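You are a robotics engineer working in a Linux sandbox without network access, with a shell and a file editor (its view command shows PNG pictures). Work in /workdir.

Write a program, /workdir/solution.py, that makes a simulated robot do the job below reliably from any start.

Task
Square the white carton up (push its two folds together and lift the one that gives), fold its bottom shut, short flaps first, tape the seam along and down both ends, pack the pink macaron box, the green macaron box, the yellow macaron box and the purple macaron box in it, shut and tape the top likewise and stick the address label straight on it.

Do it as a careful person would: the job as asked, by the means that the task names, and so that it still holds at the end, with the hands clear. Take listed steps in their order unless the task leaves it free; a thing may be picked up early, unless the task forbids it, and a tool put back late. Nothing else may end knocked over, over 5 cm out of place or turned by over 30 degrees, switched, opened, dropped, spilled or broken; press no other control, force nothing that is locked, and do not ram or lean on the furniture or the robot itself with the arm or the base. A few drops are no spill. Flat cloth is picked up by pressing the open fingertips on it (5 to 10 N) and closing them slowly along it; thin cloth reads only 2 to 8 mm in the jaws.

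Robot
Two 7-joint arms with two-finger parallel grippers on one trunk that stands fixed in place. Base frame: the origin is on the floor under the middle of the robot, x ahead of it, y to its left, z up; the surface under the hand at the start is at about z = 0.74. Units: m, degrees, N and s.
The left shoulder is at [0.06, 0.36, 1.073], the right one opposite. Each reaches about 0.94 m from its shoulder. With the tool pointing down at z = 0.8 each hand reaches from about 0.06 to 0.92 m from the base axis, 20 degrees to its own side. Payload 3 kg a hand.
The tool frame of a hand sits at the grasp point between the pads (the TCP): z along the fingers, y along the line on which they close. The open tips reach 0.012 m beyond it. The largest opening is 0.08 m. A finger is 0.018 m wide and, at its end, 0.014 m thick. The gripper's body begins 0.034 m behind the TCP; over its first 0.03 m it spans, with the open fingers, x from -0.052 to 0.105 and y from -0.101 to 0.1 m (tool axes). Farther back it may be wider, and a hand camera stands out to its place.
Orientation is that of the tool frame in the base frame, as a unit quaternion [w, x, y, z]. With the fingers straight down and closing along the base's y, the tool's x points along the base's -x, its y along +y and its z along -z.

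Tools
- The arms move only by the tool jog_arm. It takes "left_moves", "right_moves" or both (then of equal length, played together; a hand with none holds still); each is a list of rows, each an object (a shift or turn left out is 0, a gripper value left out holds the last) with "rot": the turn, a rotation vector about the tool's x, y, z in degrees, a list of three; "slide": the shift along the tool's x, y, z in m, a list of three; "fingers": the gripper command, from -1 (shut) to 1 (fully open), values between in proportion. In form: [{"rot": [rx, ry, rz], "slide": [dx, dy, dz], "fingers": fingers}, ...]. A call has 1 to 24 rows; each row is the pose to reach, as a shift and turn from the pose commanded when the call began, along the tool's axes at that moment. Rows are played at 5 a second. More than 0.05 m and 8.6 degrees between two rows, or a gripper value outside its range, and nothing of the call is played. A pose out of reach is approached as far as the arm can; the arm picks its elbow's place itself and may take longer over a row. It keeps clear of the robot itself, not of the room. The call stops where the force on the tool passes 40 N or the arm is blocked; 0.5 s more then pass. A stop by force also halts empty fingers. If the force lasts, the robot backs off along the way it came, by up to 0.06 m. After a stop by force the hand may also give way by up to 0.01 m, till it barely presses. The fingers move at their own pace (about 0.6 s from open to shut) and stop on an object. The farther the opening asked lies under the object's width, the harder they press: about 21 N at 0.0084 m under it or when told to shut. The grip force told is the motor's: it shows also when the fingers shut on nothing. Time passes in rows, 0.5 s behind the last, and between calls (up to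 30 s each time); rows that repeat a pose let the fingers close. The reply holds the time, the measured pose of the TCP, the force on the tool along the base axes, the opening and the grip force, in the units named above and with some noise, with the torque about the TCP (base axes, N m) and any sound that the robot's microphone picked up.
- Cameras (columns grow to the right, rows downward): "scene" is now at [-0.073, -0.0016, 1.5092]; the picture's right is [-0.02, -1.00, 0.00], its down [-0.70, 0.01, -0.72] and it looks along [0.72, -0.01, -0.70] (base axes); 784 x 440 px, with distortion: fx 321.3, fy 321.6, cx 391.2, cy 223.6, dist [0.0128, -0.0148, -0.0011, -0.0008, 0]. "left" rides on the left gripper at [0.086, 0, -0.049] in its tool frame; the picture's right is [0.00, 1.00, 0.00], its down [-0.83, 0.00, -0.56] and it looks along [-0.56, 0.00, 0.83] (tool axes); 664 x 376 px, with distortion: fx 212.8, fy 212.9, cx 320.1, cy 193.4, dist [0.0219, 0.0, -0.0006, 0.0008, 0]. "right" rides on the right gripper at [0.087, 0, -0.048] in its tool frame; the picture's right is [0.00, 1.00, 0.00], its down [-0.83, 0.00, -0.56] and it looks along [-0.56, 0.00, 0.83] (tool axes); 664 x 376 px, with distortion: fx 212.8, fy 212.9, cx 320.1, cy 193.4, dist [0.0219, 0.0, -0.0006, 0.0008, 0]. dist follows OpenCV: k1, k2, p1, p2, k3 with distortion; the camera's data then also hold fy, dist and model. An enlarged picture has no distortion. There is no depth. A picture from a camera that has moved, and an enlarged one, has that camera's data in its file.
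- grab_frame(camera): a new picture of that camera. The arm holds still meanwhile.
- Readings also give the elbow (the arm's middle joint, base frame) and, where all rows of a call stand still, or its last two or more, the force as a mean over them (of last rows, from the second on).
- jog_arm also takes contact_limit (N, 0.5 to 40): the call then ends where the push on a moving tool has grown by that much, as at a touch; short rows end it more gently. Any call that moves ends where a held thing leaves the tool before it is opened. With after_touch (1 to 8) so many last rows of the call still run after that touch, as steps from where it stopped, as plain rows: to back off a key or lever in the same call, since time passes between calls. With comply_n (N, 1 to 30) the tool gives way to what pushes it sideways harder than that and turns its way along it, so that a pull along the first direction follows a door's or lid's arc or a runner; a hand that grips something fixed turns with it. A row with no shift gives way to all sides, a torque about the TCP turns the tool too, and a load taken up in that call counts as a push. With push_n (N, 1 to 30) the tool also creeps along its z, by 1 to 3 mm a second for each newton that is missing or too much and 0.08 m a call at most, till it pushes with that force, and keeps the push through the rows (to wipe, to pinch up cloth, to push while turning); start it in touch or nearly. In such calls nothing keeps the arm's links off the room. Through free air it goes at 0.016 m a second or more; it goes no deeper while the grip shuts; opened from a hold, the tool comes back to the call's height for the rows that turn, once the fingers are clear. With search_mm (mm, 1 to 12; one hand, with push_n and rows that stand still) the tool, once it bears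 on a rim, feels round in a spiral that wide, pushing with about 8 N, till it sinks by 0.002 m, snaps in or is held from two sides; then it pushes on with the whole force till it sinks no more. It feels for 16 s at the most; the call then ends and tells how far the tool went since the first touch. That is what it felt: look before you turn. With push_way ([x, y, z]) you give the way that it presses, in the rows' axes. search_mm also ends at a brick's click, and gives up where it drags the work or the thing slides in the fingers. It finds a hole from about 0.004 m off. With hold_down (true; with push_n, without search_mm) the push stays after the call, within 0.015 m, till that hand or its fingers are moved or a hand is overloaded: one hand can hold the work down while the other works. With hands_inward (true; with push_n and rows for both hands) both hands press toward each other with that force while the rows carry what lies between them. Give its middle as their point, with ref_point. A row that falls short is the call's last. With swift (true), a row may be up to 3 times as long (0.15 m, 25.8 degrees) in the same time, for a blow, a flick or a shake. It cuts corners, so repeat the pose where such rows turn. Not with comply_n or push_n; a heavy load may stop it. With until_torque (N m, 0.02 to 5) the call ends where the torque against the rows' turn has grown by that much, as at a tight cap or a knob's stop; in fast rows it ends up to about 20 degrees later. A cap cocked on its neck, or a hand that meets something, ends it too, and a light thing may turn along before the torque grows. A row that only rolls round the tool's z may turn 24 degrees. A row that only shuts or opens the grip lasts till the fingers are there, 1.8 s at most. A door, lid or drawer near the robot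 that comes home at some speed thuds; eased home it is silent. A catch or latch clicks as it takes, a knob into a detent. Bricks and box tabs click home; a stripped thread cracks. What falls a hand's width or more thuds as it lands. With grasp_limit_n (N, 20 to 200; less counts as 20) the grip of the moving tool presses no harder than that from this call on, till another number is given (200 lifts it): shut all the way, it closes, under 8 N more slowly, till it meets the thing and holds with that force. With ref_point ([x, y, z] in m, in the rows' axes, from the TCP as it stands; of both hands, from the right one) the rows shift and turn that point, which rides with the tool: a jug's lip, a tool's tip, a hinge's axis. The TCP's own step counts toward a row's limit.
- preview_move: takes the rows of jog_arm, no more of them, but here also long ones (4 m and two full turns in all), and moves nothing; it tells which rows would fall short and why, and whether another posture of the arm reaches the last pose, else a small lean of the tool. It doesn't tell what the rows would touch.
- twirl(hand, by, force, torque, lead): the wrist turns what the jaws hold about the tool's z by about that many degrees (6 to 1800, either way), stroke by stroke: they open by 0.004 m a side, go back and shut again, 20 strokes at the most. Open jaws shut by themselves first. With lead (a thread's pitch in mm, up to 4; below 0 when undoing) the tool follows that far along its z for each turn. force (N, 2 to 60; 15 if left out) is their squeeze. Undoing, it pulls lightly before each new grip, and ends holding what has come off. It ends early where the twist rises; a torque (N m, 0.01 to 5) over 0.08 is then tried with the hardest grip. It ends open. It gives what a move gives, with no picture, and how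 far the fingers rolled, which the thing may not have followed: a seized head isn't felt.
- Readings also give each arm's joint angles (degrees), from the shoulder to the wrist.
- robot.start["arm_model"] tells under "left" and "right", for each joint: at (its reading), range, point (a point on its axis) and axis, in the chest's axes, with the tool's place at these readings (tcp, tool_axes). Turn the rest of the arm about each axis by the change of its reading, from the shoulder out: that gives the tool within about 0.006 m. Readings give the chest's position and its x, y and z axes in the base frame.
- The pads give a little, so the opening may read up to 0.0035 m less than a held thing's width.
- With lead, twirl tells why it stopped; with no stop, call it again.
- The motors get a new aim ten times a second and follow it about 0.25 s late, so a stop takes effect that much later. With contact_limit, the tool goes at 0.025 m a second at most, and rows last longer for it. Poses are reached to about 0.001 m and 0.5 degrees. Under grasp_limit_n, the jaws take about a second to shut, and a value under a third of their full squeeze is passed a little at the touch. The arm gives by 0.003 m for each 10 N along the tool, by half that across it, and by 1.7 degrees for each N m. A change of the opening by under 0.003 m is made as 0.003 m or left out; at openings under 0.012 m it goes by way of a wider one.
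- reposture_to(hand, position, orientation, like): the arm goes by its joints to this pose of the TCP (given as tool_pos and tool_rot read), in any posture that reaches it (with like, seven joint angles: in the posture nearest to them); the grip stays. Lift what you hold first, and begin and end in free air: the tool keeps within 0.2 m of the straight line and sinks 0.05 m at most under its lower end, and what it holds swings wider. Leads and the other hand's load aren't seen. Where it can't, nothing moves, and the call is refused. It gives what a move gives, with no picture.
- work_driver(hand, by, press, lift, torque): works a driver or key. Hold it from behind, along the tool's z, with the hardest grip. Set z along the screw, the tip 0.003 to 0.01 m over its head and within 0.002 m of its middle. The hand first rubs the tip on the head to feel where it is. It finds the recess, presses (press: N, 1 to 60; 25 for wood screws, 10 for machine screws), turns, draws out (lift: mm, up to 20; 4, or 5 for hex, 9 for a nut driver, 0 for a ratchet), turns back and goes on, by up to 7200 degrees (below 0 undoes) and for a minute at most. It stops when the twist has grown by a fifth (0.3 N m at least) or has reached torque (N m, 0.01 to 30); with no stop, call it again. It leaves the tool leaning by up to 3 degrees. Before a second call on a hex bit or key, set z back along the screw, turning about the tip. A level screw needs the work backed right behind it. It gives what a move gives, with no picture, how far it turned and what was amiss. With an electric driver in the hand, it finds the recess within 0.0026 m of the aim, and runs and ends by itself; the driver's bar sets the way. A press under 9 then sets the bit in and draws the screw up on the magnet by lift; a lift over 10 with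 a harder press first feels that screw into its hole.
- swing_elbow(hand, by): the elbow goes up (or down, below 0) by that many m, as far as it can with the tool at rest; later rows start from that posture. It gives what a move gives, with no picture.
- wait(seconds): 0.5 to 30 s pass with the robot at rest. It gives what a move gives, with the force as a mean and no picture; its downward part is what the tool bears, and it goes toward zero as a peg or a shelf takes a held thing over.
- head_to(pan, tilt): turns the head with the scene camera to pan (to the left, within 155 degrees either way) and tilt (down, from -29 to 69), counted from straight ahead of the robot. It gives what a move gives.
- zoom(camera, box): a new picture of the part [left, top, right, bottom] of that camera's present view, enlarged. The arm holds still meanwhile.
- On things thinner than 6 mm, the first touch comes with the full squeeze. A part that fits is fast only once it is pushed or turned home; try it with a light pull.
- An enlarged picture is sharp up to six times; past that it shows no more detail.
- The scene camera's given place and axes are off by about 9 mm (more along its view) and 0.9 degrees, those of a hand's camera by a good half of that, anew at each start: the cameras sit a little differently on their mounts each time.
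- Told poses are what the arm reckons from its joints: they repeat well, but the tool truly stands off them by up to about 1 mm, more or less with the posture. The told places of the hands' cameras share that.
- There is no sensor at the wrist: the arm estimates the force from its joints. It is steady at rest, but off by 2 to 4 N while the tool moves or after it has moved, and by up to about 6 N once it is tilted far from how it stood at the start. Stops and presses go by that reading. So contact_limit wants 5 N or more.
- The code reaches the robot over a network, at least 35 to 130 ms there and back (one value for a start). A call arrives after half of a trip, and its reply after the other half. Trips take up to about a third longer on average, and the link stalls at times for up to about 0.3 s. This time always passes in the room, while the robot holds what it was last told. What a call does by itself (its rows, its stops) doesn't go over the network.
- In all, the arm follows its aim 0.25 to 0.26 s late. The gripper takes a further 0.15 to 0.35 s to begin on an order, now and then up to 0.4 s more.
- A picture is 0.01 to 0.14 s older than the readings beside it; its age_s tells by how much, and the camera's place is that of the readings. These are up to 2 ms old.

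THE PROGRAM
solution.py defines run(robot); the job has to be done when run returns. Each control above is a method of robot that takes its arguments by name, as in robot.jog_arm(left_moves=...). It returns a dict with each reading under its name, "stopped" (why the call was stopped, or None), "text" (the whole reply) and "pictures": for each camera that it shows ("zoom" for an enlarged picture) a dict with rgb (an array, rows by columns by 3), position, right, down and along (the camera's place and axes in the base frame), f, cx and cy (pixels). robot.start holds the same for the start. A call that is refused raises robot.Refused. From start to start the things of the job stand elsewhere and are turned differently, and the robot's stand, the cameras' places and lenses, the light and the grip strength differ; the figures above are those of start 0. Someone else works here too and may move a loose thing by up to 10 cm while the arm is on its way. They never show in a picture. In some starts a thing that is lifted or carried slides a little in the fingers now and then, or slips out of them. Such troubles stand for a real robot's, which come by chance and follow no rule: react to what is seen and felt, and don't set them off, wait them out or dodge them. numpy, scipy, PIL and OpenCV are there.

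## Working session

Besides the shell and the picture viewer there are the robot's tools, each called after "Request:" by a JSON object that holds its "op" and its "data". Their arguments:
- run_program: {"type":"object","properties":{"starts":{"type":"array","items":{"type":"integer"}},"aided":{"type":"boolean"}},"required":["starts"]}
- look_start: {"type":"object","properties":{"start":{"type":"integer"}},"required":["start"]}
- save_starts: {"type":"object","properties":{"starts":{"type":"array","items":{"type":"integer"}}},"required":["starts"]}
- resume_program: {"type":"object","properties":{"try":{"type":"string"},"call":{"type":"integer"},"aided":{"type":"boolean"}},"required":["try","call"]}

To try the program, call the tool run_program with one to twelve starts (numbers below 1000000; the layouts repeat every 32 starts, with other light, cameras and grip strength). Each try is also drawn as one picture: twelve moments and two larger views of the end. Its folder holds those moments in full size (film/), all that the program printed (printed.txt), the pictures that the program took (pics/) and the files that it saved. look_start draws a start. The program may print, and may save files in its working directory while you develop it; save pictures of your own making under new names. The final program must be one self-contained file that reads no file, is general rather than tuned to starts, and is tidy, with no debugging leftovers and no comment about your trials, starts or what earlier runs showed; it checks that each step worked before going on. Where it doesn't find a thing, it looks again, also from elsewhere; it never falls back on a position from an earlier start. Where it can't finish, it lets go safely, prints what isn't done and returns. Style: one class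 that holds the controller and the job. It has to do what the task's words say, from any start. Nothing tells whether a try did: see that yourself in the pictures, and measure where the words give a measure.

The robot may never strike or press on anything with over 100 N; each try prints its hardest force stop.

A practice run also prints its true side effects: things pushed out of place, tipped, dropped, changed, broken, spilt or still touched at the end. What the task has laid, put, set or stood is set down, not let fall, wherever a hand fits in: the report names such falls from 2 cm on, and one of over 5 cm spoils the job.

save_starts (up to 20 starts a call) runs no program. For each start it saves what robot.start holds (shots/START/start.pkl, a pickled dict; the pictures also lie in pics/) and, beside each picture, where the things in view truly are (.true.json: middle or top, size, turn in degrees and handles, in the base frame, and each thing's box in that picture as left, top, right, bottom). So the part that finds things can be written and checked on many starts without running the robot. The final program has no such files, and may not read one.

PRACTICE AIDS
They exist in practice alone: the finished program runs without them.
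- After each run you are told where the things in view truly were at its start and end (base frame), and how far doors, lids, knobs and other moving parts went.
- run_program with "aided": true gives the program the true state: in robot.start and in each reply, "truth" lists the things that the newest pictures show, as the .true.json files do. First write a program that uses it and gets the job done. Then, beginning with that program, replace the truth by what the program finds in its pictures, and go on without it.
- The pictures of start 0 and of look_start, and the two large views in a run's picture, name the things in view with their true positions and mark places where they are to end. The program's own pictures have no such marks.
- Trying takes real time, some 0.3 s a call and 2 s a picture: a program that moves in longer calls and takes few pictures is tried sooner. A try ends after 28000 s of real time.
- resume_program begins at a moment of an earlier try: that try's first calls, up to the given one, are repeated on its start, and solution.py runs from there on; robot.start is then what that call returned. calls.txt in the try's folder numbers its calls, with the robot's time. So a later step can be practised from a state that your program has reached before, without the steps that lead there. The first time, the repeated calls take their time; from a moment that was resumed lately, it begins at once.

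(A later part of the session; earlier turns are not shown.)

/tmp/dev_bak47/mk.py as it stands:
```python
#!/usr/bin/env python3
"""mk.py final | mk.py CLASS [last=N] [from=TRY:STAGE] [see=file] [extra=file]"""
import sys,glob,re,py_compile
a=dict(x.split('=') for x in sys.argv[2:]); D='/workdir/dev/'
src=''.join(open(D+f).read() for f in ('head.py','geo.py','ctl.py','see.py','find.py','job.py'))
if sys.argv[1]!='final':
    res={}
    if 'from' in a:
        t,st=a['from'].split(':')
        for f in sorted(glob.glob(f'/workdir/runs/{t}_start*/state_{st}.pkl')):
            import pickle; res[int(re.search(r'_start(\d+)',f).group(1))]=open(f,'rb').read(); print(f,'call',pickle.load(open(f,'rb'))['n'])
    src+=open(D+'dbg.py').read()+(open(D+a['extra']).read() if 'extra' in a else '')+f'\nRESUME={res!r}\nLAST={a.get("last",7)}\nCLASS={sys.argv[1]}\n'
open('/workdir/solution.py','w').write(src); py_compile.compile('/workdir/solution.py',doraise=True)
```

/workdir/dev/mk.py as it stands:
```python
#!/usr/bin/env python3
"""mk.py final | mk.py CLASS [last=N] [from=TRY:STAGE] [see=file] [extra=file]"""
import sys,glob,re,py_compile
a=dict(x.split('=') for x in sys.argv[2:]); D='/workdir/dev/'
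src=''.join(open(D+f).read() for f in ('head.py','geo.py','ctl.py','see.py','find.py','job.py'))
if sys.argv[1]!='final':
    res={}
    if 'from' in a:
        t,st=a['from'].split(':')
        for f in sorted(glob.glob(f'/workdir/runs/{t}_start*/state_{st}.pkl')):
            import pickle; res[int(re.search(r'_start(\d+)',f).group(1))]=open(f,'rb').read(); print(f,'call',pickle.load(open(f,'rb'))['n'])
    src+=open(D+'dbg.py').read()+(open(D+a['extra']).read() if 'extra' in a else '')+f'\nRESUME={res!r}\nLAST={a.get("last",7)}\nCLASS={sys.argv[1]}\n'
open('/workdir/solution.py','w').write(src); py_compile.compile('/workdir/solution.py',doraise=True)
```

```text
truly, at the start (base frame, m): white carton middle [0.588, 0.138, 0.742], turned -77.0 degrees; pink macaron box middle [0.527, 0.317, 0.762], turned -11.0 degrees; white carton inside top [0.539, 0.127, 0.823], turned -77.0 degrees; green macaron box middle [0.498, 0.463, 0.762], turned -13.0 degrees; yellow macaron box middle [0.526, -0.461, 0.762], turned -39.0 degrees; purple macaron box middle [0.66, -0.462, 0.762], turned 112.0 degrees; address label middle [0.712, 0.384, 0.815], turned -105.0 degrees; red tape gun middle [0.665, -0.256, 0.769], turned 0.0 degrees; white carton left bottom flap middle [0.49, 0.151, 0.748], turned to 0.0 degrees (shut 90.0, open 0.0); white carton left wall middle [0.58, 0.172, 0.748], turned to 2.0 degrees (shut 90.0, open 0.0); white carton front bottom flap middle [0.494, 0.116, 0.742], turned to 0.0 degrees (shut 90.0, open 0.0); white carton right wall middle [0.632, -0.052, 0.745], turned to 2.0 degrees (shut 90.0, open 0.0); white carton back wall middle [0.624, -0.018, 0.751], turned to 178.0 degrees (shut 90.0, open 0.0); white carton right bottom flap middle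 [0.542, -0.073, 0.745], turned to -0.0 degrees (shut 90.0, open 0.0); white carton left top flap middle [0.67, 0.193, 0.748], turned to 0.0 degrees (shut 90.0, open 0.0); white carton back top flap middle [0.718, 0.004, 0.751], turned to 0.0 degrees (shut 90.0, open 0.0)
truly, at the end (base frame, m): white carton middle [0.517, 0.094, 0.876], turned 161.0 degrees; pink macaron box middle [0.527, 0.317, 0.762], turned -11.0 degrees; white carton inside top [0.49, 0.017, 0.926], turned 161.0 degrees; green macaron box middle [0.498, 0.463, 0.762], turned -13.0 degrees; yellow macaron box middle [0.526, -0.461, 0.762], turned -39.0 degrees; purple macaron box middle [0.66, -0.462, 0.762], turned 112.0 degrees; address label middle [0.712, 0.384, 0.815], turned -105.0 degrees; white carton front bottom flap middle [0.506, 0.063, 0.957], turned to 53.1 degrees (shut 90.0, open 0.0); white carton back bottom flap middle [0.468, -0.028, 0.957], turned to 53.0 degrees (shut 90.0, open 0.0); white carton right bottom flap middle [0.415, 0.042, 0.929], turned to 88.8 degrees (shut 90.0, open 0.0); white carton left bottom flap middle [0.559, -0.007, 0.929], turned to 88.8 degrees (shut 90.0, open 0.0); white carton back wall middle [0.457, -0.059, 0.876], turned to 92.1 degrees (shut 90.0, open 0.0); white carton left wall middle [0.597, -0.022, 0.876], turned to 87.9 degrees (shut 90.0, open 0.0); white carton right wall middle [0.377, 0.056, 0.876], turned to 87.9 degrees (shut 90.0, open 0.0); white carton front top flap middle [0.517, 0.093, 0.78], turned to 0.7 degrees (shut 90.0, open 0.0); label feeder middle [0.737, 0.378, 0.777], turned -105.0 degrees
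truly, parts that move: white carton left bottom flap turns from 90 (shut) to 0 (open) degrees: 0 at the start, 0 to 118.2 on the way, 88.8 at the end; white carton left wall turns from 90 (shut) to 0 (open) degrees: 2 at the start, 2 to 125.9 on the way, 87.9 at the end; white carton front bottom flap turns from 90 (shut) to 0 (open) degrees: 0 at the start, -79.2 to 90.3 on the way, 53.1 at the end; white carton right wall turns from 90 (shut) to 0 (open) degrees: 2 at the start, 2 to 125.9 on the way, 87.9 at the end; white carton back wall turns from 90 (shut) to 0 (open) degrees: 178 at the start, 54.1 to 178 on the way, 92.1 at the end; white carton right bottom flap turns from 90 (shut) to 0 (open) degrees: -0 at the start, -0 to 122.3 on the way, 88.8 at the end; white carton left top flap turns from 90 (shut) to 0 (open) degrees: 0 at the start, 0 to 1.3 on the way, 1.3 at the end; white carton back top flap turns from 90 (shut) to 0 (open) degrees: 0 at the start, 0 to 6.5 on the way, 1.4 at the end
Stopped because the tape gun cannot be brought back to its place. Not done: tape the bottom

start 264: the program ran to its end; ended at 752 s after 335 calls; force stops 0; side effects: none; picture: runs/050_start264/film.png
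truly, at the start (base frame, m): white carton middle [0.709, 0.001, 0.742], turned -86.0 degrees; pink macaron box middle [0.535, 0.394, 0.762], turned 100.0 degrees; white carton inside top [0.659, -0.003, 0.823], turned -86.0 degrees; green macaron box middle [0.739, 0.284, 0.762], turned 70.0 degrees; yellow macaron box middle [0.61, -0.595, 0.762], turned -164.0 degrees; purple macaron box middle [0.681, -0.473, 0.762], turned 0.0 degrees; address label middle [0.843, 0.246, 0.815], turned -94.0 degrees; white carton back bottom flap middle [0.625, -0.166, 0.751], turned to 0.0 degrees (shut 90.0, open 0.0); white carton right bottom flap middle [0.631, -0.2, 0.745], turned to -0.0 degrees (shut 90.0, open 0.0); red tape gun middle [0.64, -0.333, 0.769], turned -15.0 degrees; white carton back wall middle [0.721, -0.158, 0.751], turned to 178.0 degrees (shut 90.0, open 0.0); white carton front bottom flap middle [0.612, -0.006, 0.742], turned to 0.0 degrees (shut 90.0, open 0.0); white carton left bottom flap middle [0.614, 0.029, 0.748], turned to 0.0 degrees (shut 90.0, open 0.0); white carton left wall middle [0.706, 0.036, 0.748], turned to 2.0 degrees (shut 90.0, open 0.0); white carton back top flap middle [0.817, -0.151, 0.751], turned to 0.0 degrees (shut 90.0, open 0.0); label feeder middle [0.869, 0.244, 0.777], turned -94.0 degrees
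truly, at the end (base frame, m): white carton middle [0.569, 0.092, 0.876], turned 168.0 degrees; pink macaron box middle [0.535, 0.394, 0.762], turned 100.0 degrees; white carton inside top [0.552, 0.012, 0.926], turned 168.0 degrees; green macaron box middle [0.739, 0.284, 0.762], turned 70.0 degrees; yellow macaron box middle [0.61, -0.595, 0.762], turned -164.0 degrees; purple macaron box middle [0.675, -0.506, 0.762], turned -26.0 degrees; address label middle [0.843, 0.246, 0.815], turned -94.0 degrees; white carton front bottom flap middle [0.562, 0.06, 0.957], turned to 53.2 degrees (shut 90.0, open 0.0); white carton back bottom flap middle [0.536, -0.035, 0.957], turned to 53.2 degrees (shut 90.0, open 0.0); white carton right bottom flap middle [0.474, 0.026, 0.929], turned to 88.9 degrees (shut 90.0, open 0.0); white carton back wall middle [0.529, -0.067, 0.876], turned to 92.4 degrees (shut 90.0, open 0.0); white carton left bottom flap middle [0.624, -0.002, 0.929], turned to 88.8 degrees (shut 90.0, open 0.0); white carton right wall middle [0.435, 0.036, 0.876], turned to 87.6 degrees (shut 90.0, open 0.0); red tape gun middle [0.641, -0.336, 0.769], turned -16.0 degrees; white carton left wall middle [0.663, -0.012, 0.876], turned to 87.6 degrees (shut 90.0, open 0.0); white carton front top flap middle [0.569, 0.091, 0.78], turned to 1.5 degrees (shut 90.0, open 0.0)
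truly, parts that move: white carton back bottom flap turns from 90 (shut) to 0 (open) degrees: 0 at the start, -78.3 to 90.3 on the way, 53.2 at the end; white carton right bottom flap turns from 90 (shut) to 0 (open) degrees: -0 at the start, -0 to 122.1 on the way, 88.9 at the end; white carton back wall turns from 90 (shut) to 0 (open) degrees: 178 at the start, 54.5 to 178 on the way, 92.4 at the end; white carton front bottom flap turns from 90 (shut) to 0 (open) degrees: 0 at the start, -78.8 to 90.3 on the way, 53.2 at the end; white carton left bottom flap turns from 90 (shut) to 0 (open) degrees: 0 at the start, 0 to 119.7 on the way, 88.8 at the end; white carton left wall turns from 90 (shut) to 0 (open) degrees: 2 at the start, 2 to 125.5 on the way, 87.6 at the end; white carton back top flap turns from 90 (shut) to 0 (open) degrees: 0 at the start, -0.2 to 2.5 on the way, 1 at the end; white carton right wall turns from 90 (shut) to 0 (open) degrees: 2 at the start, 2 to 125.5 on the way, 87.6 at the end
The carton is packed, taped and labelled.

start 265: the program ran to its end; ended at 570 s after 258 calls; force stops 0; side effects: none; picture: runs/050_start265/film.png
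truly, at the start (base frame, m): pink macaron box middle [0.524, 0.237, 0.762], turned 9.0 degrees; white carton inside top [0.621, 0.046, 0.823], turned -100.0 degrees; green macaron box middle [0.596, 0.383, 0.762], turned -49.0 degrees; yellow macaron box middle [0.723, -0.568, 0.762], turned -70.0 degrees; purple macaron box middle [0.496, -0.484, 0.762], turned -2.0 degrees; address label middle [0.769, 0.267, 0.815], turned -73.0 degrees; white carton back bottom flap middle [0.547, -0.103, 0.751], turned to 0.0 degrees (shut 90.0, open 0.0); red tape gun middle [0.607, -0.311, 0.769], turned 11.0 degrees; white carton back wall middle [0.642, -0.12, 0.751], turned to 178.0 degrees (shut 90.0, open 0.0); white carton left bottom flap middle [0.585, 0.088, 0.748], turned to 0.0 degrees (shut 90.0, open 0.0); white carton back top flap middle [0.737, -0.137, 0.751], turned to 0.0 degrees (shut 90.0, open 0.0); white carton front bottom flap middle [0.575, 0.054, 0.742], turned to 0.0 degrees (shut 90.0, open 0.0); white carton left wall middle [0.676, 0.072, 0.748], turned to 2.0 degrees (shut 90.0, open 0.0); white carton left top flap middle [0.767, 0.056, 0.748], turned to 0.0 degrees (shut 90.0, open 0.0); white carton front top flap middle [0.765, 0.02, 0.742], turned to 0.0 degrees (shut 90.0, open 0.0); label feeder middle [0.793, 0.275, 0.777], turned -73.0 degrees
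truly, at the end (base frame, m): white carton middle [0.554, 0.105, 0.876], turned 168.0 degrees; pink macaron box middle [0.524, 0.237, 0.762], turned 9.0 degrees; white carton inside top [0.537, 0.025, 0.926], turned 168.0 degrees; green macaron box middle [0.596, 0.383, 0.762], turned -49.0 degrees; yellow macaron box middle [0.723, -0.568, 0.762], turned -70.0 degrees; purple macaron box middle [0.496, -0.484, 0.762], turned -2.0 degrees; address label middle [0.769, 0.267, 0.815], turned -73.0 degrees; white carton front bottom flap middle [0.547, 0.073, 0.957], turned to 53.1 degrees (shut 90.0, open 0.0); white carton back bottom flap middle [0.52, -0.022, 0.957], turned to 53.1 degrees (shut 90.0, open 0.0); white carton right bottom flap middle [0.459, 0.04, 0.929], turned to 88.9 degrees (shut 90.0, open 0.0); white carton left bottom flap middle [0.608, 0.011, 0.929], turned to 88.8 degrees (shut 90.0, open 0.0); white carton back wall middle [0.513, -0.054, 0.876], turned to 92.4 degrees (shut 90.0, open 0.0); white carton right wall middle [0.419, 0.05, 0.876], turned to 87.6 degrees (shut 90.0, open 0.0); red tape gun middle [0.611, -0.31, 0.769], turned 11.0 degrees; white carton front top flap middle [0.554, 0.104, 0.78], turned to 1.7 degrees (shut 90.0, open 0.0); white carton left wall middle [0.648, 0.001, 0.876], turned to 87.6 degrees (shut 90.0, open 0.0)
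truly, parts that move: white carton back bottom flap turns from 90 (shut) to 0 (open) degrees: 0 at the start, -79.2 to 90.2 on the way, 53.1 at the end; white carton back wall turns from 90 (shut) to 0 (open) degrees: 178 at the start, 54.7 to 178 on the way, 92.4 at the end; white carton left bottom flap turns from 90 (shut) to 0 (open) degrees: 0 at the start, 0 to 121.3 on the way, 88.8 at the end; white carton back top flap turns from 90 (shut) to 0 (open) degrees: 0 at the start, -0.2 to 3.1 on the way, 0.4 at the end; white carton front bottom flap turns from 90 (shut) to 0 (open) degrees: 0 at the start, -78.8 to 90.2 on the way, 53.1 at the end; white carton left wall turns from 90 (shut) to 0 (open) degrees: 2 at the start, 2 to 125.3 on the way, 87.6 at the end; white carton left top flap turns from 90 (shut) to 0 (open) degrees: 0 at the start, 0 to 0 on the way, 0 at the end; white carton front top flap turns from 90 (shut) to 0 (open) degrees: 0 at the start, -0.2 to 1.9 on the way, 1.7 at the end
The carton is packed, taped and labelled.

start 266: the program ran to its end; ended at 796 s after 343 calls; force stops 0; side effects: none; picture: runs/050_start266/film.png
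truly, at the start (base frame, m): white carton middle [0.645, 0.18, 0.742], turned -90.0 degrees; pink macaron box middle [0.64, 0.382, 0.762], turned -63.0 degrees; white carton inside top [0.595, 0.18, 0.823], turned -90.0 degrees; green macaron box middle [0.566, 0.515, 0.762], turned -15.0 degrees; yellow macaron box middle [0.591, -0.398, 0.762], turned 63.0 degrees; purple macaron box middle [0.851, -0.033, 0.762], turned -86.0 degrees; address label middle [0.755, 0.4, 0.815], turned -90.0 degrees; white carton left bottom flap middle [0.553, 0.215, 0.748], turned to 0.0 degrees (shut 90.0, open 0.0); label feeder middle [0.781, 0.4, 0.777], turned -90.0 degrees; white carton left wall middle [0.645, 0.215, 0.748], turned to 2.0 degrees (shut 90.0, open 0.0); white carton back bottom flap middle [0.549, 0.02, 0.751], turned to 0.0 degrees (shut 90.0, open 0.0); white carton front bottom flap middle [0.549, 0.18, 0.742], turned to 0.0 degrees (shut 90.0, open 0.0); white carton left top flap middle [0.737, 0.215, 0.748], turned to 0.0 degrees (shut 90.0, open 0.0); white carton back wall middle [0.645, 0.02, 0.751], turned to 178.0 degrees (shut 90.0, open 0.0); white carton front top flap middle [0.741, 0.18, 0.742], turned to 0.0 degrees (shut 90.0, open 0.0); red tape gun middle [0.664, -0.201, 0.769], turned 2.0 degrees
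truly, at the end (base frame, m): white carton middle [0.575, 0.165, 0.876], turned 175.0 degrees; pink macaron box middle [0.64, 0.382, 0.762], turned -63.0 degrees; white carton inside top [0.567, 0.083, 0.926], turned 175.0 degrees; green macaron box middle [0.566, 0.515, 0.762], turned -15.0 degrees; yellow macaron box middle [0.591, -0.398, 0.762], turned 63.0 degrees; purple macaron box middle [0.795, -0.433, 0.762], turned -87.0 degrees; address label middle [0.755, 0.4, 0.815], turned -90.0 degrees; white carton front bottom flap middle [0.572, 0.133, 0.957], turned to 52.9 degrees (shut 90.0, open 0.0); white carton right bottom flap middle [0.488, 0.09, 0.929], turned to 88.7 degrees (shut 90.0, open 0.0); white carton back bottom flap middle [0.557, 0.035, 0.957], turned to 53.0 degrees (shut 90.0, open 0.0); white carton left bottom flap middle [0.64, 0.078, 0.929], turned to 88.7 degrees (shut 90.0, open 0.0); white carton right wall middle [0.448, 0.095, 0.876], turned to 88.0 degrees (shut 90.0, open 0.0); white carton left wall middle [0.681, 0.073, 0.876], turned to 88.0 degrees (shut 90.0, open 0.0); red tape gun middle [0.663, -0.186, 0.789], turned -140.0 degrees; white carton front top flap middle [0.575, 0.164, 0.78], turned to 1.5 degrees (shut 90.0, open 0.0); white carton back wall middle [0.554, 0.002, 0.876], turned to 92.0 degrees (shut 90.0, open 0.0)
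truly, parts that move: white carton left bottom flap turns from 90 (shut) to 0 (open) degrees: 0 at the start, 0 to 121.4 on the way, 88.7 at the end; white carton left wall turns from 90 (shut) to 0 (open) degrees: 2 at the start, 2 to 126.5 on the way, 88 at the end; white carton back bottom flap turns from 90 (shut) to 0 (open) degrees: 0 at the start, -78.7 to 90.3 on the way, 53 at the end; white carton front bottom flap turns from 90 (shut) to 0 (open) degrees: 0 at the start, -77.9 to 90.3 on the way, 52.9 at the end; white carton left top flap turns from 90 (shut) to 0 (open) degrees: 0 at the start, 0 to 0 on the way, 0 at the end; white carton back wall turns from 90 (shut) to 0 (open) degrees: 178 at the start, 53.5 to 178 on the way, 92 at the end; white carton front top flap turns from 90 (shut) to 0 (open) degrees: 0 at the start, -0.1 to 1.7 on the way, 1.5 at the end; white carton right top flap turns from 90 (shut) to 0 (open) degrees: -0 at the start, -0 to -0 on the way, -0 at the end
Stopped because the tape gun cannot be brought back to its place. Not done: tape the bottom

start 268: the program ran to its end; ended at 803 s after 331 calls; force stops 1, the hardest at 40 N; side effects: none; picture: runs/050_start268/film.png
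truly, at the start (base frame, m): white carton middle [0.64, 0.111, 0.742], turned -92.0 degrees; pink macaron box middle [0.496, 0.338, 0.762], turned 35.0 degrees; white carton inside top [0.59, 0.113, 0.823], turned -92.0 degrees; green macaron box middle [0.671, 0.5, 0.762], turned 156.0 degrees; yellow macaron box middle [0.539, -0.418, 0.762], turned -178.0 degrees; purple macaron box middle [0.86, -0.393, 0.762], turned -66.0 degrees; address label middle [0.703, 0.334, 0.815], turned -100.0 degrees; white carton left bottom flap middle [0.549, 0.15, 0.748], turned to 0.0 degrees (shut 90.0, open 0.0); red tape gun middle [0.608, -0.247, 0.769], turned -2.0 degrees; label feeder middle [0.729, 0.329, 0.777], turned -100.0 degrees; white carton left wall middle [0.641, 0.146, 0.748], turned to 2.0 degrees (shut 90.0, open 0.0); white carton front bottom flap middle [0.543, 0.115, 0.742], turned to 0.0 degrees (shut 90.0, open 0.0); white carton back wall middle [0.634, -0.048, 0.751], turned to 178.0 degrees (shut 90.0, open 0.0); white carton right bottom flap middle [0.54, -0.08, 0.745], turned to -0.0 degrees (shut 90.0, open 0.0); white carton back bottom flap middle [0.538, -0.045, 0.751], turned to 0.0 degrees (shut 90.0, open 0.0); white carton left top flap middle [0.733, 0.143, 0.748], turned to 0.0 degrees (shut 90.0, open 0.0)
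truly, at the end (base frame, m): white carton middle [0.575, 0.172, 0.876], turned 170.0 degrees; pink macaron box middle [0.496, 0.338, 0.762], turned 35.0 degrees; white carton inside top [0.561, 0.091, 0.926], turned 170.0 degrees; green macaron box middle [0.671, 0.5, 0.762], turned 156.0 degrees; yellow macaron box middle [0.54, -0.423, 0.762], turned -174.0 degrees; purple macaron box middle [0.86, -0.393, 0.762], turned -66.0 degrees; address label middle [0.703, 0.334, 0.815], turned -100.0 degrees; white carton front bottom flap middle [0.569, 0.139, 0.957], turned to 53.1 degrees (shut 90.0, open 0.0); white carton right bottom flap middle [0.483, 0.103, 0.929], turned to 88.8 degrees (shut 90.0, open 0.0); white carton back bottom flap middle [0.546, 0.044, 0.957], turned to 53.1 degrees (shut 90.0, open 0.0); white carton left bottom flap middle [0.633, 0.08, 0.929], turned to 88.8 degrees (shut 90.0, open 0.0); white carton right wall middle [0.443, 0.111, 0.876], turned to 87.6 degrees (shut 90.0, open 0.0); white carton left wall middle [0.673, 0.072, 0.876], turned to 87.6 degrees (shut 90.0, open 0.0); white carton front top flap middle [0.575, 0.17, 0.78], turned to 1.9 degrees (shut 90.0, open 0.0); white carton back wall middle [0.541, 0.011, 0.876], turned to 92.4 degrees (shut 90.0, open 0.0); red tape gun middle [0.613, -0.248, 0.769], turned -2.0 degrees
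truly, parts that move: white carton left bottom flap turns from 90 (shut) to 0 (open) degrees: 0 at the start, 0 to 119.8 on the way, 88.8 at the end; white carton left wall turns from 90 (shut) to 0 (open) degrees: 2 at the start, 2 to 126.5 on the way, 87.6 at the end; white carton front bottom flap turns from 90 (shut) to 0 (open) degrees: 0 at the start, -78.1 to 90.3 on the way, 53.1 at the end; white carton back wall turns from 90 (shut) to 0 (open) degrees: 178 at the start, 53.5 to 178 on the way, 92.4 at the end; white carton right bottom flap turns from 90 (shut) to 0 (open) degrees: -0 at the start, -0 to 122 on the way, 88.8 at the end; white carton back bottom flap turns from 90 (shut) to 0 (open) degrees: 0 at the start, -79.1 to 90.3 on the way, 53.1 at the end; white carton left top flap turns from 90 (shut) to 0 (open) degrees: 0 at the start, 0 to 0 on the way, -0 at the end; white carton right wall turns from 90 (shut) to 0 (open) degrees: 2 at the start, 2 to 126.5 on the way, 87.6 at the end
The carton is packed, taped and labelled.

start 269: the program ran to its end; ended at 760 s after 311 calls; force stops 2, the hardest at 55 N; side effects: pc gun is still touched; picture: runs/050_start269/film.png
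truly, at the start (base frame, m): white carton middle [0.695, 0.13, 0.742], turned -90.0 degrees; pink macaron box middle [0.796, 0.456, 0.762], turned -3.0 degrees; white carton inside top [0.645, 0.13, 0.823], turned -90.0 degrees; green macaron box middle [0.658, 0.355, 0.762], turned -176.0 degrees; yellow macaron box middle [0.835, -0.44, 0.762], turned -38.0 degrees; purple macaron box middle [0.728, -0.408, 0.762], turned 88.0 degrees; address label middle [0.805, 0.35, 0.815], turned -90.0 degrees; white carton right bottom flap middle [0.603, -0.065, 0.745], turned to -0.0 degrees (shut 90.0, open 0.0); white carton back bottom flap middle [0.599, -0.03, 0.751], turned to 0.0 degrees (shut 90.0, open 0.0); red tape gun middle [0.714, -0.251, 0.769], turned 2.0 degrees; white carton back wall middle [0.695, -0.03, 0.751], turned to 178.0 degrees (shut 90.0, open 0.0); white carton left bottom flap middle [0.602, 0.165, 0.748], turned to 0.0 degrees (shut 90.0, open 0.0); white carton front bottom flap middle [0.599, 0.13, 0.742], turned to 0.0 degrees (shut 90.0, open 0.0); white carton left wall middle [0.695, 0.165, 0.748], turned to 2.0 degrees (shut 90.0, open 0.0); label feeder middle [0.831, 0.35, 0.777], turned -90.0 degrees; white carton back top flap middle [0.791, -0.03, 0.751], turned to 0.0 degrees (shut 90.0, open 0.0)
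truly, at the end (base frame, m): white carton middle [0.506, -0.217, 0.905], turned -170.0 degrees; pink macaron box middle [0.761, 0.47, 0.762], turned -3.0 degrees; white carton inside top [0.515, -0.266, 0.824], turned -170.0 degrees; green macaron box middle [0.658, 0.355, 0.762], turned -176.0 degrees; yellow macaron box middle [0.835, -0.44, 0.762], turned -38.0 degrees; purple macaron box middle [0.706, -0.406, 0.762], turned 87.0 degrees; address label middle [0.805, 0.35, 0.815], turned -90.0 degrees; red tape gun middle [0.777, -0.098, 0.829], turned 51.0 degrees; white carton left wall middle [0.622, -0.197, 0.823], turned to 89.9 degrees (shut 90.0, open 0.0); white carton left top flap middle [0.605, -0.106, 0.823], turned to 1.3 degrees (shut 90.0, open 0.0); white carton left bottom flap middle [0.591, -0.257, 0.824], turned to 87.2 degrees (shut 90.0, open 0.0); white carton front top flap middle [0.49, -0.122, 0.906], turned to -0.5 degrees (shut 90.0, open 0.0); white carton front bottom flap middle [0.52, -0.297, 0.874], turned to 50.9 degrees (shut 90.0, open 0.0); white carton back bottom flap middle [0.52, -0.297, 0.773], turned to 50.4 degrees (shut 90.0, open 0.0); white carton back wall middle [0.506, -0.217, 0.742], turned to 90.1 degrees (shut 90.0, open 0.0); white carton back top flap middle [0.49, -0.122, 0.744], turned to 3.6 degrees (shut 90.0, open 0.0)
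truly, parts that move: white carton right bottom flap turns from 90 (shut) to 0 (open) degrees: -0 at the start, -0 to 121 on the way, 87.2 at the end; white carton back bottom flap turns from 90 (shut) to 0 (open) degrees: 0 at the start, -78 to 90.1 on the way, 50.4 at the end; white carton back wall turns from 90 (shut) to 0 (open) degrees: 178 at the start, 54.2 to 178 on the way, 90.1 at the end; white carton left bottom flap turns from 90 (shut) to 0 (open) degrees: 0 at the start, 0 to 119.1 on the way, 87.2 at the end; white carton front bottom flap turns from 90 (shut) to 0 (open) degrees: 0 at the start, -78.4 to 90.1 on the way, 50.9 at the end; white carton left wall turns from 90 (shut) to 0 (open) degrees: 2 at the start, 2 to 125.8 on the way, 89.9 at the end; white carton back top flap turns from 90 (shut) to 0 (open) degrees: 0 at the start, 0 to 7.9 on the way, 3.6 at the end; white carton left top flap turns from 90 (shut) to 0 (open) degrees: 0 at the start, 0 to 2.4 on the way, 1.3 at the end
The hands could not go clear: stopped in row 1 (right hand): the force on the tool changed by as much as was asked; the commanded pose now lies on the row's line, as far along as the tool got
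Stopped because stopped in row 2 (right hand): the force on the tool changed by as much as was asked; the commanded pose now lies on the row's line, as far along as the tool got. Not done: tape the bottom

start 273: the program ran to its end; ended at 577 s after 257 calls; force stops 0; side effects: none; picture: runs/050_start273/film.png
truly, at the start (base frame, m): pink macaron box middle [0.709, 0.536, 0.762], turned -152.0 degrees; white carton inside top [0.636, 0.214, 0.823], turned -78.0 degrees; green macaron box middle [0.556, 0.469, 0.762], turned 89.0 degrees; yellow macaron box middle [0.587, -0.398, 0.762], turned -140.0 degrees; purple macaron box middle [0.761, -0.408, 0.762], turned -128.0 degrees; address label middle [0.837, 0.392, 0.815], turned -88.0 degrees; white carton back bottom flap middle [0.624, 0.048, 0.751], turned to 0.0 degrees (shut 90.0, open 0.0); white carton right bottom flap middle [0.635, 0.014, 0.745], turned to -0.0 degrees (shut 90.0, open 0.0); white carton left bottom flap middle [0.587, 0.239, 0.748], turned to 0.0 degrees (shut 90.0, open 0.0); red tape gun middle [0.672, -0.182, 0.769], turned 3.0 degrees; white carton front bottom flap middle [0.59, 0.204, 0.742], turned to 0.0 degrees (shut 90.0, open 0.0); white carton left wall middle [0.677, 0.259, 0.748], turned to 2.0 degrees (shut 90.0, open 0.0); white carton back wall middle [0.718, 0.068, 0.751], turned to 178.0 degrees (shut 90.0, open 0.0); white carton left top flap middle [0.768, 0.278, 0.748], turned to 0.0 degrees (shut 90.0, open 0.0); white carton front top flap middle [0.779, 0.245, 0.742], turned to 0.0 degrees (shut 90.0, open 0.0)
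truly, at the end (base frame, m): white carton middle [0.604, 0.111, 0.876], turned 168.0 degrees; pink macaron box middle [0.709, 0.536, 0.762], turned -152.0 degrees; white carton inside top [0.588, 0.031, 0.926], turned 168.0 degrees; green macaron box middle [0.556, 0.469, 0.762], turned 89.0 degrees; yellow macaron box middle [0.587, -0.398, 0.762], turned -140.0 degrees; purple macaron box middle [0.761, -0.408, 0.762], turned -128.0 degrees; address label middle [0.837, 0.392, 0.815], turned -88.0 degrees; white carton front bottom flap middle [0.598, 0.079, 0.957], turned to 53.1 degrees (shut 90.0, open 0.0); white carton right bottom flap middle [0.509, 0.046, 0.929], turned to 88.9 degrees (shut 90.0, open 0.0); white carton back bottom flap middle [0.571, -0.016, 0.957], turned to 53.0 degrees (shut 90.0, open 0.0); white carton back wall middle [0.564, -0.048, 0.876], turned to 92.4 degrees (shut 90.0, open 0.0); white carton right wall middle [0.47, 0.055, 0.876], turned to 87.6 degrees (shut 90.0, open 0.0); white carton left bottom flap middle [0.659, 0.017, 0.929], turned to 88.9 degrees (shut 90.0, open 0.0); white carton front top flap middle [0.604, 0.11, 0.78], turned to 1.3 degrees (shut 90.0, open 0.0); white carton left wall middle [0.699, 0.007, 0.876], turned to 87.6 degrees (shut 90.0, open 0.0); red tape gun middle [0.674, -0.18, 0.769], turned 3.0 degrees
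truly, parts that move: white carton back bottom flap turns from 90 (shut) to 0 (open) degrees: 0 at the start, -78.9 to 90.2 on the way, 53 at the end; white carton right bottom flap turns from 90 (shut) to 0 (open) degrees: -0 at the start, -0 to 120.5 on the way, 88.9 at the end; white carton left bottom flap turns from 90 (shut) to 0 (open) degrees: 0 at the start, 0 to 120.3 on the way, 88.9 at the end; white carton front bottom flap turns from 90 (shut) to 0 (open) degrees: 0 at the start, -78.8 to 90.2 on the way, 53.1 at the end; white carton left wall turns from 90 (shut) to 0 (open) degrees: 2 at the start, 2 to 125.6 on the way, 87.6 at the end; white carton back wall turns from 90 (shut) to 0 (open) degrees: 178 at the start, 54.4 to 178 on the way, 92.4 at the end; white carton left top flap turns from 90 (shut) to 0 (open) degrees: 0 at the start, 0 to 0 on the way, 0 at the end; white carton front top flap turns from 90 (shut) to 0 (open) degrees: 0 at the start, -0.4 to 1.5 on the way, 1.3 at the end
The carton is packed, taped and labelled.

start 276: the program ran to its end; ended at 633 s after 284 calls; force stops 0; side effects: none; picture: runs/050_start276/film.png
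truly, at the start (base frame, m): white carton middle [0.502, 0.053, 0.742], turned -76.0 degrees; pink macaron box middle [0.497, 0.244, 0.762], turned -4.0 degrees; white carton inside top [0.454, 0.04, 0.823], turned -76.0 degrees; green macaron box middle [0.464, 0.387, 0.762], turned 132.0 degrees; yellow macaron box middle [0.52, -0.448, 0.762], turned 164.0 degrees; purple macaron box middle [0.763, -0.441, 0.762], turned -6.0 degrees; address label middle [0.686, 0.329, 0.815], turned -115.0 degrees; label feeder middle [0.71, 0.318, 0.777], turned -115.0 degrees; red tape gun middle [0.546, -0.287, 0.769], turned 13.0 degrees; white carton left top flap middle [0.583, 0.11, 0.748], turned to 0.0 degrees (shut 90.0, open 0.0); white carton back top flap middle [0.635, -0.078, 0.751], turned to 0.0 degrees (shut 90.0, open 0.0); white carton back wall middle [0.542, -0.102, 0.751], turned to 178.0 degrees (shut 90.0, open 0.0); white carton left wall middle [0.494, 0.087, 0.748], turned to 2.0 degrees (shut 90.0, open 0.0); white carton front top flap middle [0.596, 0.077, 0.742], turned to 0.0 degrees (shut 90.0, open 0.0); white carton back bottom flap middle [0.449, -0.126, 0.751], turned to 0.0 degrees (shut 90.0, open 0.0); leaflet middle [0.828, -0.009, 0.873], turned -89.0 degrees
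truly, at the end (base frame, m): white carton middle [0.493, 0.119, 0.876], turned 165.0 degrees; pink macaron box middle [0.497, 0.244, 0.762], turned -4.0 degrees; white carton inside top [0.472, 0.04, 0.926], turned 165.0 degrees; green macaron box middle [0.464, 0.387, 0.762], turned 132.0 degrees; yellow macaron box middle [0.52, -0.448, 0.762], turned 164.0 degrees; purple macaron box middle [0.763, -0.441, 0.762], turned -6.0 degrees; address label middle [0.686, 0.329, 0.815], turned -115.0 degrees; white carton front bottom flap middle [0.485, 0.087, 0.957], turned to 53.2 degrees (shut 90.0, open 0.0); white carton left bottom flap middle [0.542, 0.022, 0.929], turned to 88.9 degrees (shut 90.0, open 0.0); white carton right bottom flap middle [0.395, 0.06, 0.929], turned to 88.9 degrees (shut 90.0, open 0.0); white carton back bottom flap middle [0.452, -0.006, 0.957], turned to 53.1 degrees (shut 90.0, open 0.0); red tape gun middle [0.554, -0.286, 0.769], turned 12.0 degrees; white carton back wall middle [0.443, -0.037, 0.876], turned to 92.4 degrees (shut 90.0, open 0.0); white carton left wall middle [0.581, 0.009, 0.876], turned to 87.6 degrees (shut 90.0, open 0.0); white carton right wall middle [0.356, 0.072, 0.876], turned to 87.6 degrees (shut 90.0, open 0.0); white carton front top flap middle [0.493, 0.118, 0.78], turned to 1.6 degrees (shut 90.0, open 0.0)
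truly, parts that move: white carton left top flap turns from 90 (shut) to 0 (open) degrees: 0 at the start, 0 to 0.4 on the way, 0.3 at the end; white carton back top flap turns from 90 (shut) to 0 (open) degrees: 0 at the start, 0 to 2.7 on the way, 0.4 at the end; white carton back wall turns from 90 (shut) to 0 (open) degrees: 178 at the start, 53.9 to 178 on the way, 92.4 at the end; white carton left wall turns from 90 (shut) to 0 (open) degrees: 2 at the start, 2 to 126.1 on the way, 87.6 at the end; white carton front top flap turns from 90 (shut) to 0 (open) degrees: 0 at the start, -0.2 to 1.7 on the way, 1.6 at the end; white carton back bottom flap turns from 90 (shut) to 0 (open) degrees: 0 at the start, -78.1 to 90.4 on the way, 53.1 at the end; white carton right bottom flap turns from 90 (shut) to 0 (open) degrees: -0 at the start, -0 to 121.2 on the way, 88.9 at the end; white carton right top flap turns from 90 (shut) to 0 (open) degrees: -0 at the start, -0 to 0.1 on the way, 0.1 at the end
The carton is packed, taped and labelled.

start 285: the program ran to its end; ended at 873 s after 354 calls; force stops 0; side effects: none; picture: runs/050_start285/film.png
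truly, at the start (base frame, m): white carton middle [0.702, 0.009, 0.742], turned -82.0 degrees; pink macaron box middle [0.755, 0.243, 0.762], turned -25.0 degrees; white carton inside top [0.653, 0.002, 0.823], turned -82.0 degrees; green macaron box middle [0.7, 0.374, 0.762], turned 173.0 degrees; yellow macaron box middle [0.622, -0.516, 0.762], turned 77.0 degrees; purple macaron box middle [0.826, -0.482, 0.762], turned -172.0 degrees; address label middle [0.907, 0.251, 0.815], turned -94.0 degrees; white carton back bottom flap middle [0.627, -0.163, 0.751], turned to 0.0 degrees (shut 90.0, open 0.0); white carton left bottom flap middle [0.606, 0.031, 0.748], turned to 0.0 degrees (shut 90.0, open 0.0); white carton left wall middle [0.697, 0.043, 0.748], turned to 2.0 degrees (shut 90.0, open 0.0); white carton front bottom flap middle [0.606, -0.004, 0.742], turned to 0.0 degrees (shut 90.0, open 0.0); white carton back wall middle [0.723, -0.15, 0.751], turned to 178.0 degrees (shut 90.0, open 0.0); white carton left top flap middle [0.789, 0.056, 0.748], turned to 0.0 degrees (shut 90.0, open 0.0); white carton front top flap middle [0.797, 0.021, 0.742], turned to 0.0 degrees (shut 90.0, open 0.0)
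truly, at the end (base frame, m): white carton middle [0.809, 0.058, 0.876], turned 120.0 degrees; pink macaron box middle [0.755, 0.243, 0.762], turned -25.0 degrees; white carton inside top [0.738, 0.017, 0.926], turned 120.0 degrees; green macaron box middle [0.7, 0.374, 0.762], turned 173.0 degrees; yellow macaron box middle [0.624, -0.524, 0.762], turned 77.0 degrees; purple macaron box middle [0.757, -0.533, 0.762], turned -172.0 degrees; address label middle [0.907, 0.251, 0.815], turned -94.0 degrees; white carton right bottom flap middle [0.697, 0.085, 0.929], turned to 88.8 degrees (shut 90.0, open 0.0); white carton right wall middle [0.678, 0.121, 0.876], turned to 87.6 degrees (shut 90.0, open 0.0); white carton back bottom flap middle [0.693, -0.002, 0.957], turned to 53.0 degrees (shut 90.0, open 0.0); white carton front bottom flap middle [0.781, 0.042, 0.957], turned to 52.9 degrees (shut 90.0, open 0.0); white carton back wall middle [0.665, -0.019, 0.876], turned to 92.4 degrees (shut 90.0, open 0.0); white carton left bottom flap middle [0.777, -0.045, 0.929], turned to 88.8 degrees (shut 90.0, open 0.0); white carton right top flap middle [0.678, 0.121, 0.784], turned to 0.0 degrees (shut 90.0, open 0.0); white carton left wall middle [0.796, -0.081, 0.876], turned to 87.6 degrees (shut 90.0, open 0.0)
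truly, parts that move: white carton back bottom flap turns from 90 (shut) to 0 (open) degrees: 0 at the start, -78.5 to 90 on the way, 53 at the end; white carton left bottom flap turns from 90 (shut) to 0 (open) degrees: 0 at the start, 0 to 119.3 on the way, 88.8 at the end; white carton left wall turns from 90 (shut) to 0 (open) degrees: 2 at the start, 2 to 126.1 on the way, 87.6 at the end; white carton front bottom flap turns from 90 (shut) to 0 (open) degrees: 0 at the start, -78.1 to 89.9 on the way, 52.9 at the end; white carton back wall turns from 90 (shut) to 0 (open) degrees: 178 at the start, 53.9 to 178 on the way, 92.4 at the end; white carton left top flap turns from 90 (shut) to 0 (open) degrees: 0 at the start, 0 to 1.5 on the way, 1.4 at the end; white carton front top flap turns from 90 (shut) to 0 (open) degrees: 0 at the start, -0.4 to 1.9 on the way, 0.3 at the end; white carton right bottom flap turns from 90 (shut) to 0 (open) degrees: -0 at the start, -0 to 123.5 on the way, 88.8 at the end
The carton is packed, taped and labelled.
```

```bash
cd /workdir/dev && ./mk.py final; cd /workdir/runs/050_start256 && grep -n 'INJECT\|RETRIEVED\|DRAW\|RIGHT gun' log.txt | head -14 | cut -c1-140; tail -4 log.txt | cut -c1-260; tail -c 1500 full.txt | grep -v 'left_\|chest' | cut -c1-420; awk '{print $3}' log.txt | sort | uniq -c | sort -rn | head -3
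```

```text
93:INJECT 1 use_gun 0.87
100:  DRAW gun [ 0.056 -0.084  0.   ] (-90, 0) home [ 0.678 -0.239  0.769]
110:  DRAW gun [ 0.047 -0.073  0.   ] (-90, 0) home [ 0.678 -0.239  0.769]
119:  RIGHT gun (0, array([-133.5   , -183.2153])) home [ 0.678 -0.239  0.769]
128:  RIGHT gun (0, array([-133.5   , -183.2153])) home [ 0.678 -0.239  0.769]
146:RETRIEVED in 95 s
167:RETRIEVED in 0 s
181:INJECT 3 use_gun 0.81
204:  DRAW gun [-0.235 -0.282  0.   ] (-180, 25) home [ 0.678 -0.239  0.769]
229:  DRAW gun [-0.27  -0.196  0.   ] (-180, 25) home [ 0.678 -0.239  0.769]
#27195 t21318 draw_gun:1458<retrieve_gun:1482 R[899 -93 859] F[1 -1 1] o12 | in[ 180 -257   55] y39
  LAG right [-18.  -5.  16.] F2 resync
#27196 t21319 draw_gun:1458<retrieve_gun:1482 R[899 -93 859] F[1 -1 1] o12 | in[ 180 -257   55] y39
  LAG right [-18.  -5.  16.] F2 resync
_force: 0.0
right_joint angles: [20.7, 80.3, -6.7, 26.9, -2.7, 49.2, 22.4]
right_elbow: [0.3678, -0.2541, 1.046]
right hand out of reach, approached as far as the arm can: row 1 (row 1: the arm is stretched; short by 0.025 m and 0.0 degrees)
right joints allow a turn about the tool's z of: [100.0, -230.0]
head pan, tilt: [0.1, 47.0]
stops so far: 4, the hardest at 40 N
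#27196 draw_gun:1458<retrieve_gun:1482
time: 21318.6
right_tool_pos: [0.8994, -0.0927, 0.8591]
right_tool_rot: [0.218, 0.001, 0.976, 0.001]
right_contact_force: [0.8, -1.2, 1.2]
right_torque: [0.07, 0.21, 0.25]
right_opening: 0.0118
right_gripper_force: 0.1
right_joint angles: [20.7, 80.3, -6.7, 26.9, -2.7, 49.2, 22.4]
right_elbow: [0.3678, -0.2541, 1.046]
right hand out of reach, approached as far as the arm can: row 1 (row 1: the arm is stretched; short by 0.025 m and 0.0 degrees)
right joints allow a turn about the tool's z of: [100.0, -230.0]
head pan, tilt: [0.1, 47.0]
stops so far: 4, the hardest at 40 N
  26957 draw_gun:1458<retrieve_gun:1482
  26953 [-18.
     35 [
```

```bash
cd /workdir && cp runs/048_start224/solution.py solution.py && cmp solution.py runs/048_start255/solution.py && echo "restored try 048"
echo "same retry loop in 048: $(grep -c 'def rows_played' solution.py)"; echo "049 has injected drops: $(grep -c INJECT runs/049_start252/solution.py)"
for d in runs/048_start*; do echo "$d: $(tail -1 $d/printed.txt | cut -c1-150)"; done
ls runs/048_start225
for d in runs/048_start*; do echo "$d left-the-tool: $(grep -c 'left the tool' $d/calls.txt) thud: $(grep -c thud $d/calls.txt) force: $(grep -c 'passed its limit' $d/calls.txt)"; done
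for d in runs/049_start*; do tail -1 $d/printed.txt | cut -c1-60; done | sort | uniq -c
```

```text
restored try 048
same retry loop in 048: 1
049 has injected drops: 1
runs/048_start224: The carton is packed, taped and labelled.
runs/048_start225: Stopped because the right hand fell short of its goal. Not done: tape the bottom; turn the carton upright; pack the boxes; fold the top shut; tape the
runs/048_start226: The carton is packed, taped and labelled.
runs/048_start228: The carton is packed, taped and labelled.
runs/048_start236: The carton is packed, taped and labelled.
runs/048_start240: The carton is packed, taped and labelled.
runs/048_start244: The carton is packed, taped and labelled.
runs/048_start250: The carton is packed, taped and labelled.
runs/048_start251: The carton is packed, taped and labelled.
runs/048_start252: Stopped because stopped in row 1 (right hand): the arm was blocked (hand on something outside); the commanded pose is now the measured one. Not done: 
runs/048_start254: The carton is packed, taped and labelled.
runs/048_start255: Stopped because the cameras do not agree on the flat carton. Not done: square the carton up; fold its bottom shut; tape the bottom; turn the carton up
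calls.txt
film
film.png
pics
printed.txt
solution.py
runs/048_start224 left-the-tool: 0 thud: 0 force: 0
runs/048_start225 left-the-tool: 0 thud: 0 force: 0
runs/048_start226 left-the-tool: 0 thud: 0 force: 0
runs/048_start228 left-the-tool: 0 thud: 0 force: 0
runs/048_start236 left-the-tool: 0 thud: 0 force: 0
runs/048_start240 left-the-tool: 0 thud: 0 force: 0
runs/048_start244 left-the-tool: 0 thud: 0 force: 0
runs/048_start250 left-the-tool: 0 thud: 0 force: 0
runs/048_start251 left-the-tool: 0 thud: 0 force: 0
runs/048_start252 left-the-tool: 0 thud: 0 force: 0
runs/048_start254 left-the-tool: 0 thud: 0 force: 0
runs/048_start255 left-the-tool: 0 thud: 0 force: 0
      1 Stopped because stopped in row 16 (right hand): the arm was 
      1 Stopped because the purple box lies where it cannot be gripp
      9 Stopped because the tape gun lies where it cannot be taken u
      1 Stopped because these things are not to be seen: gun. Not do
```

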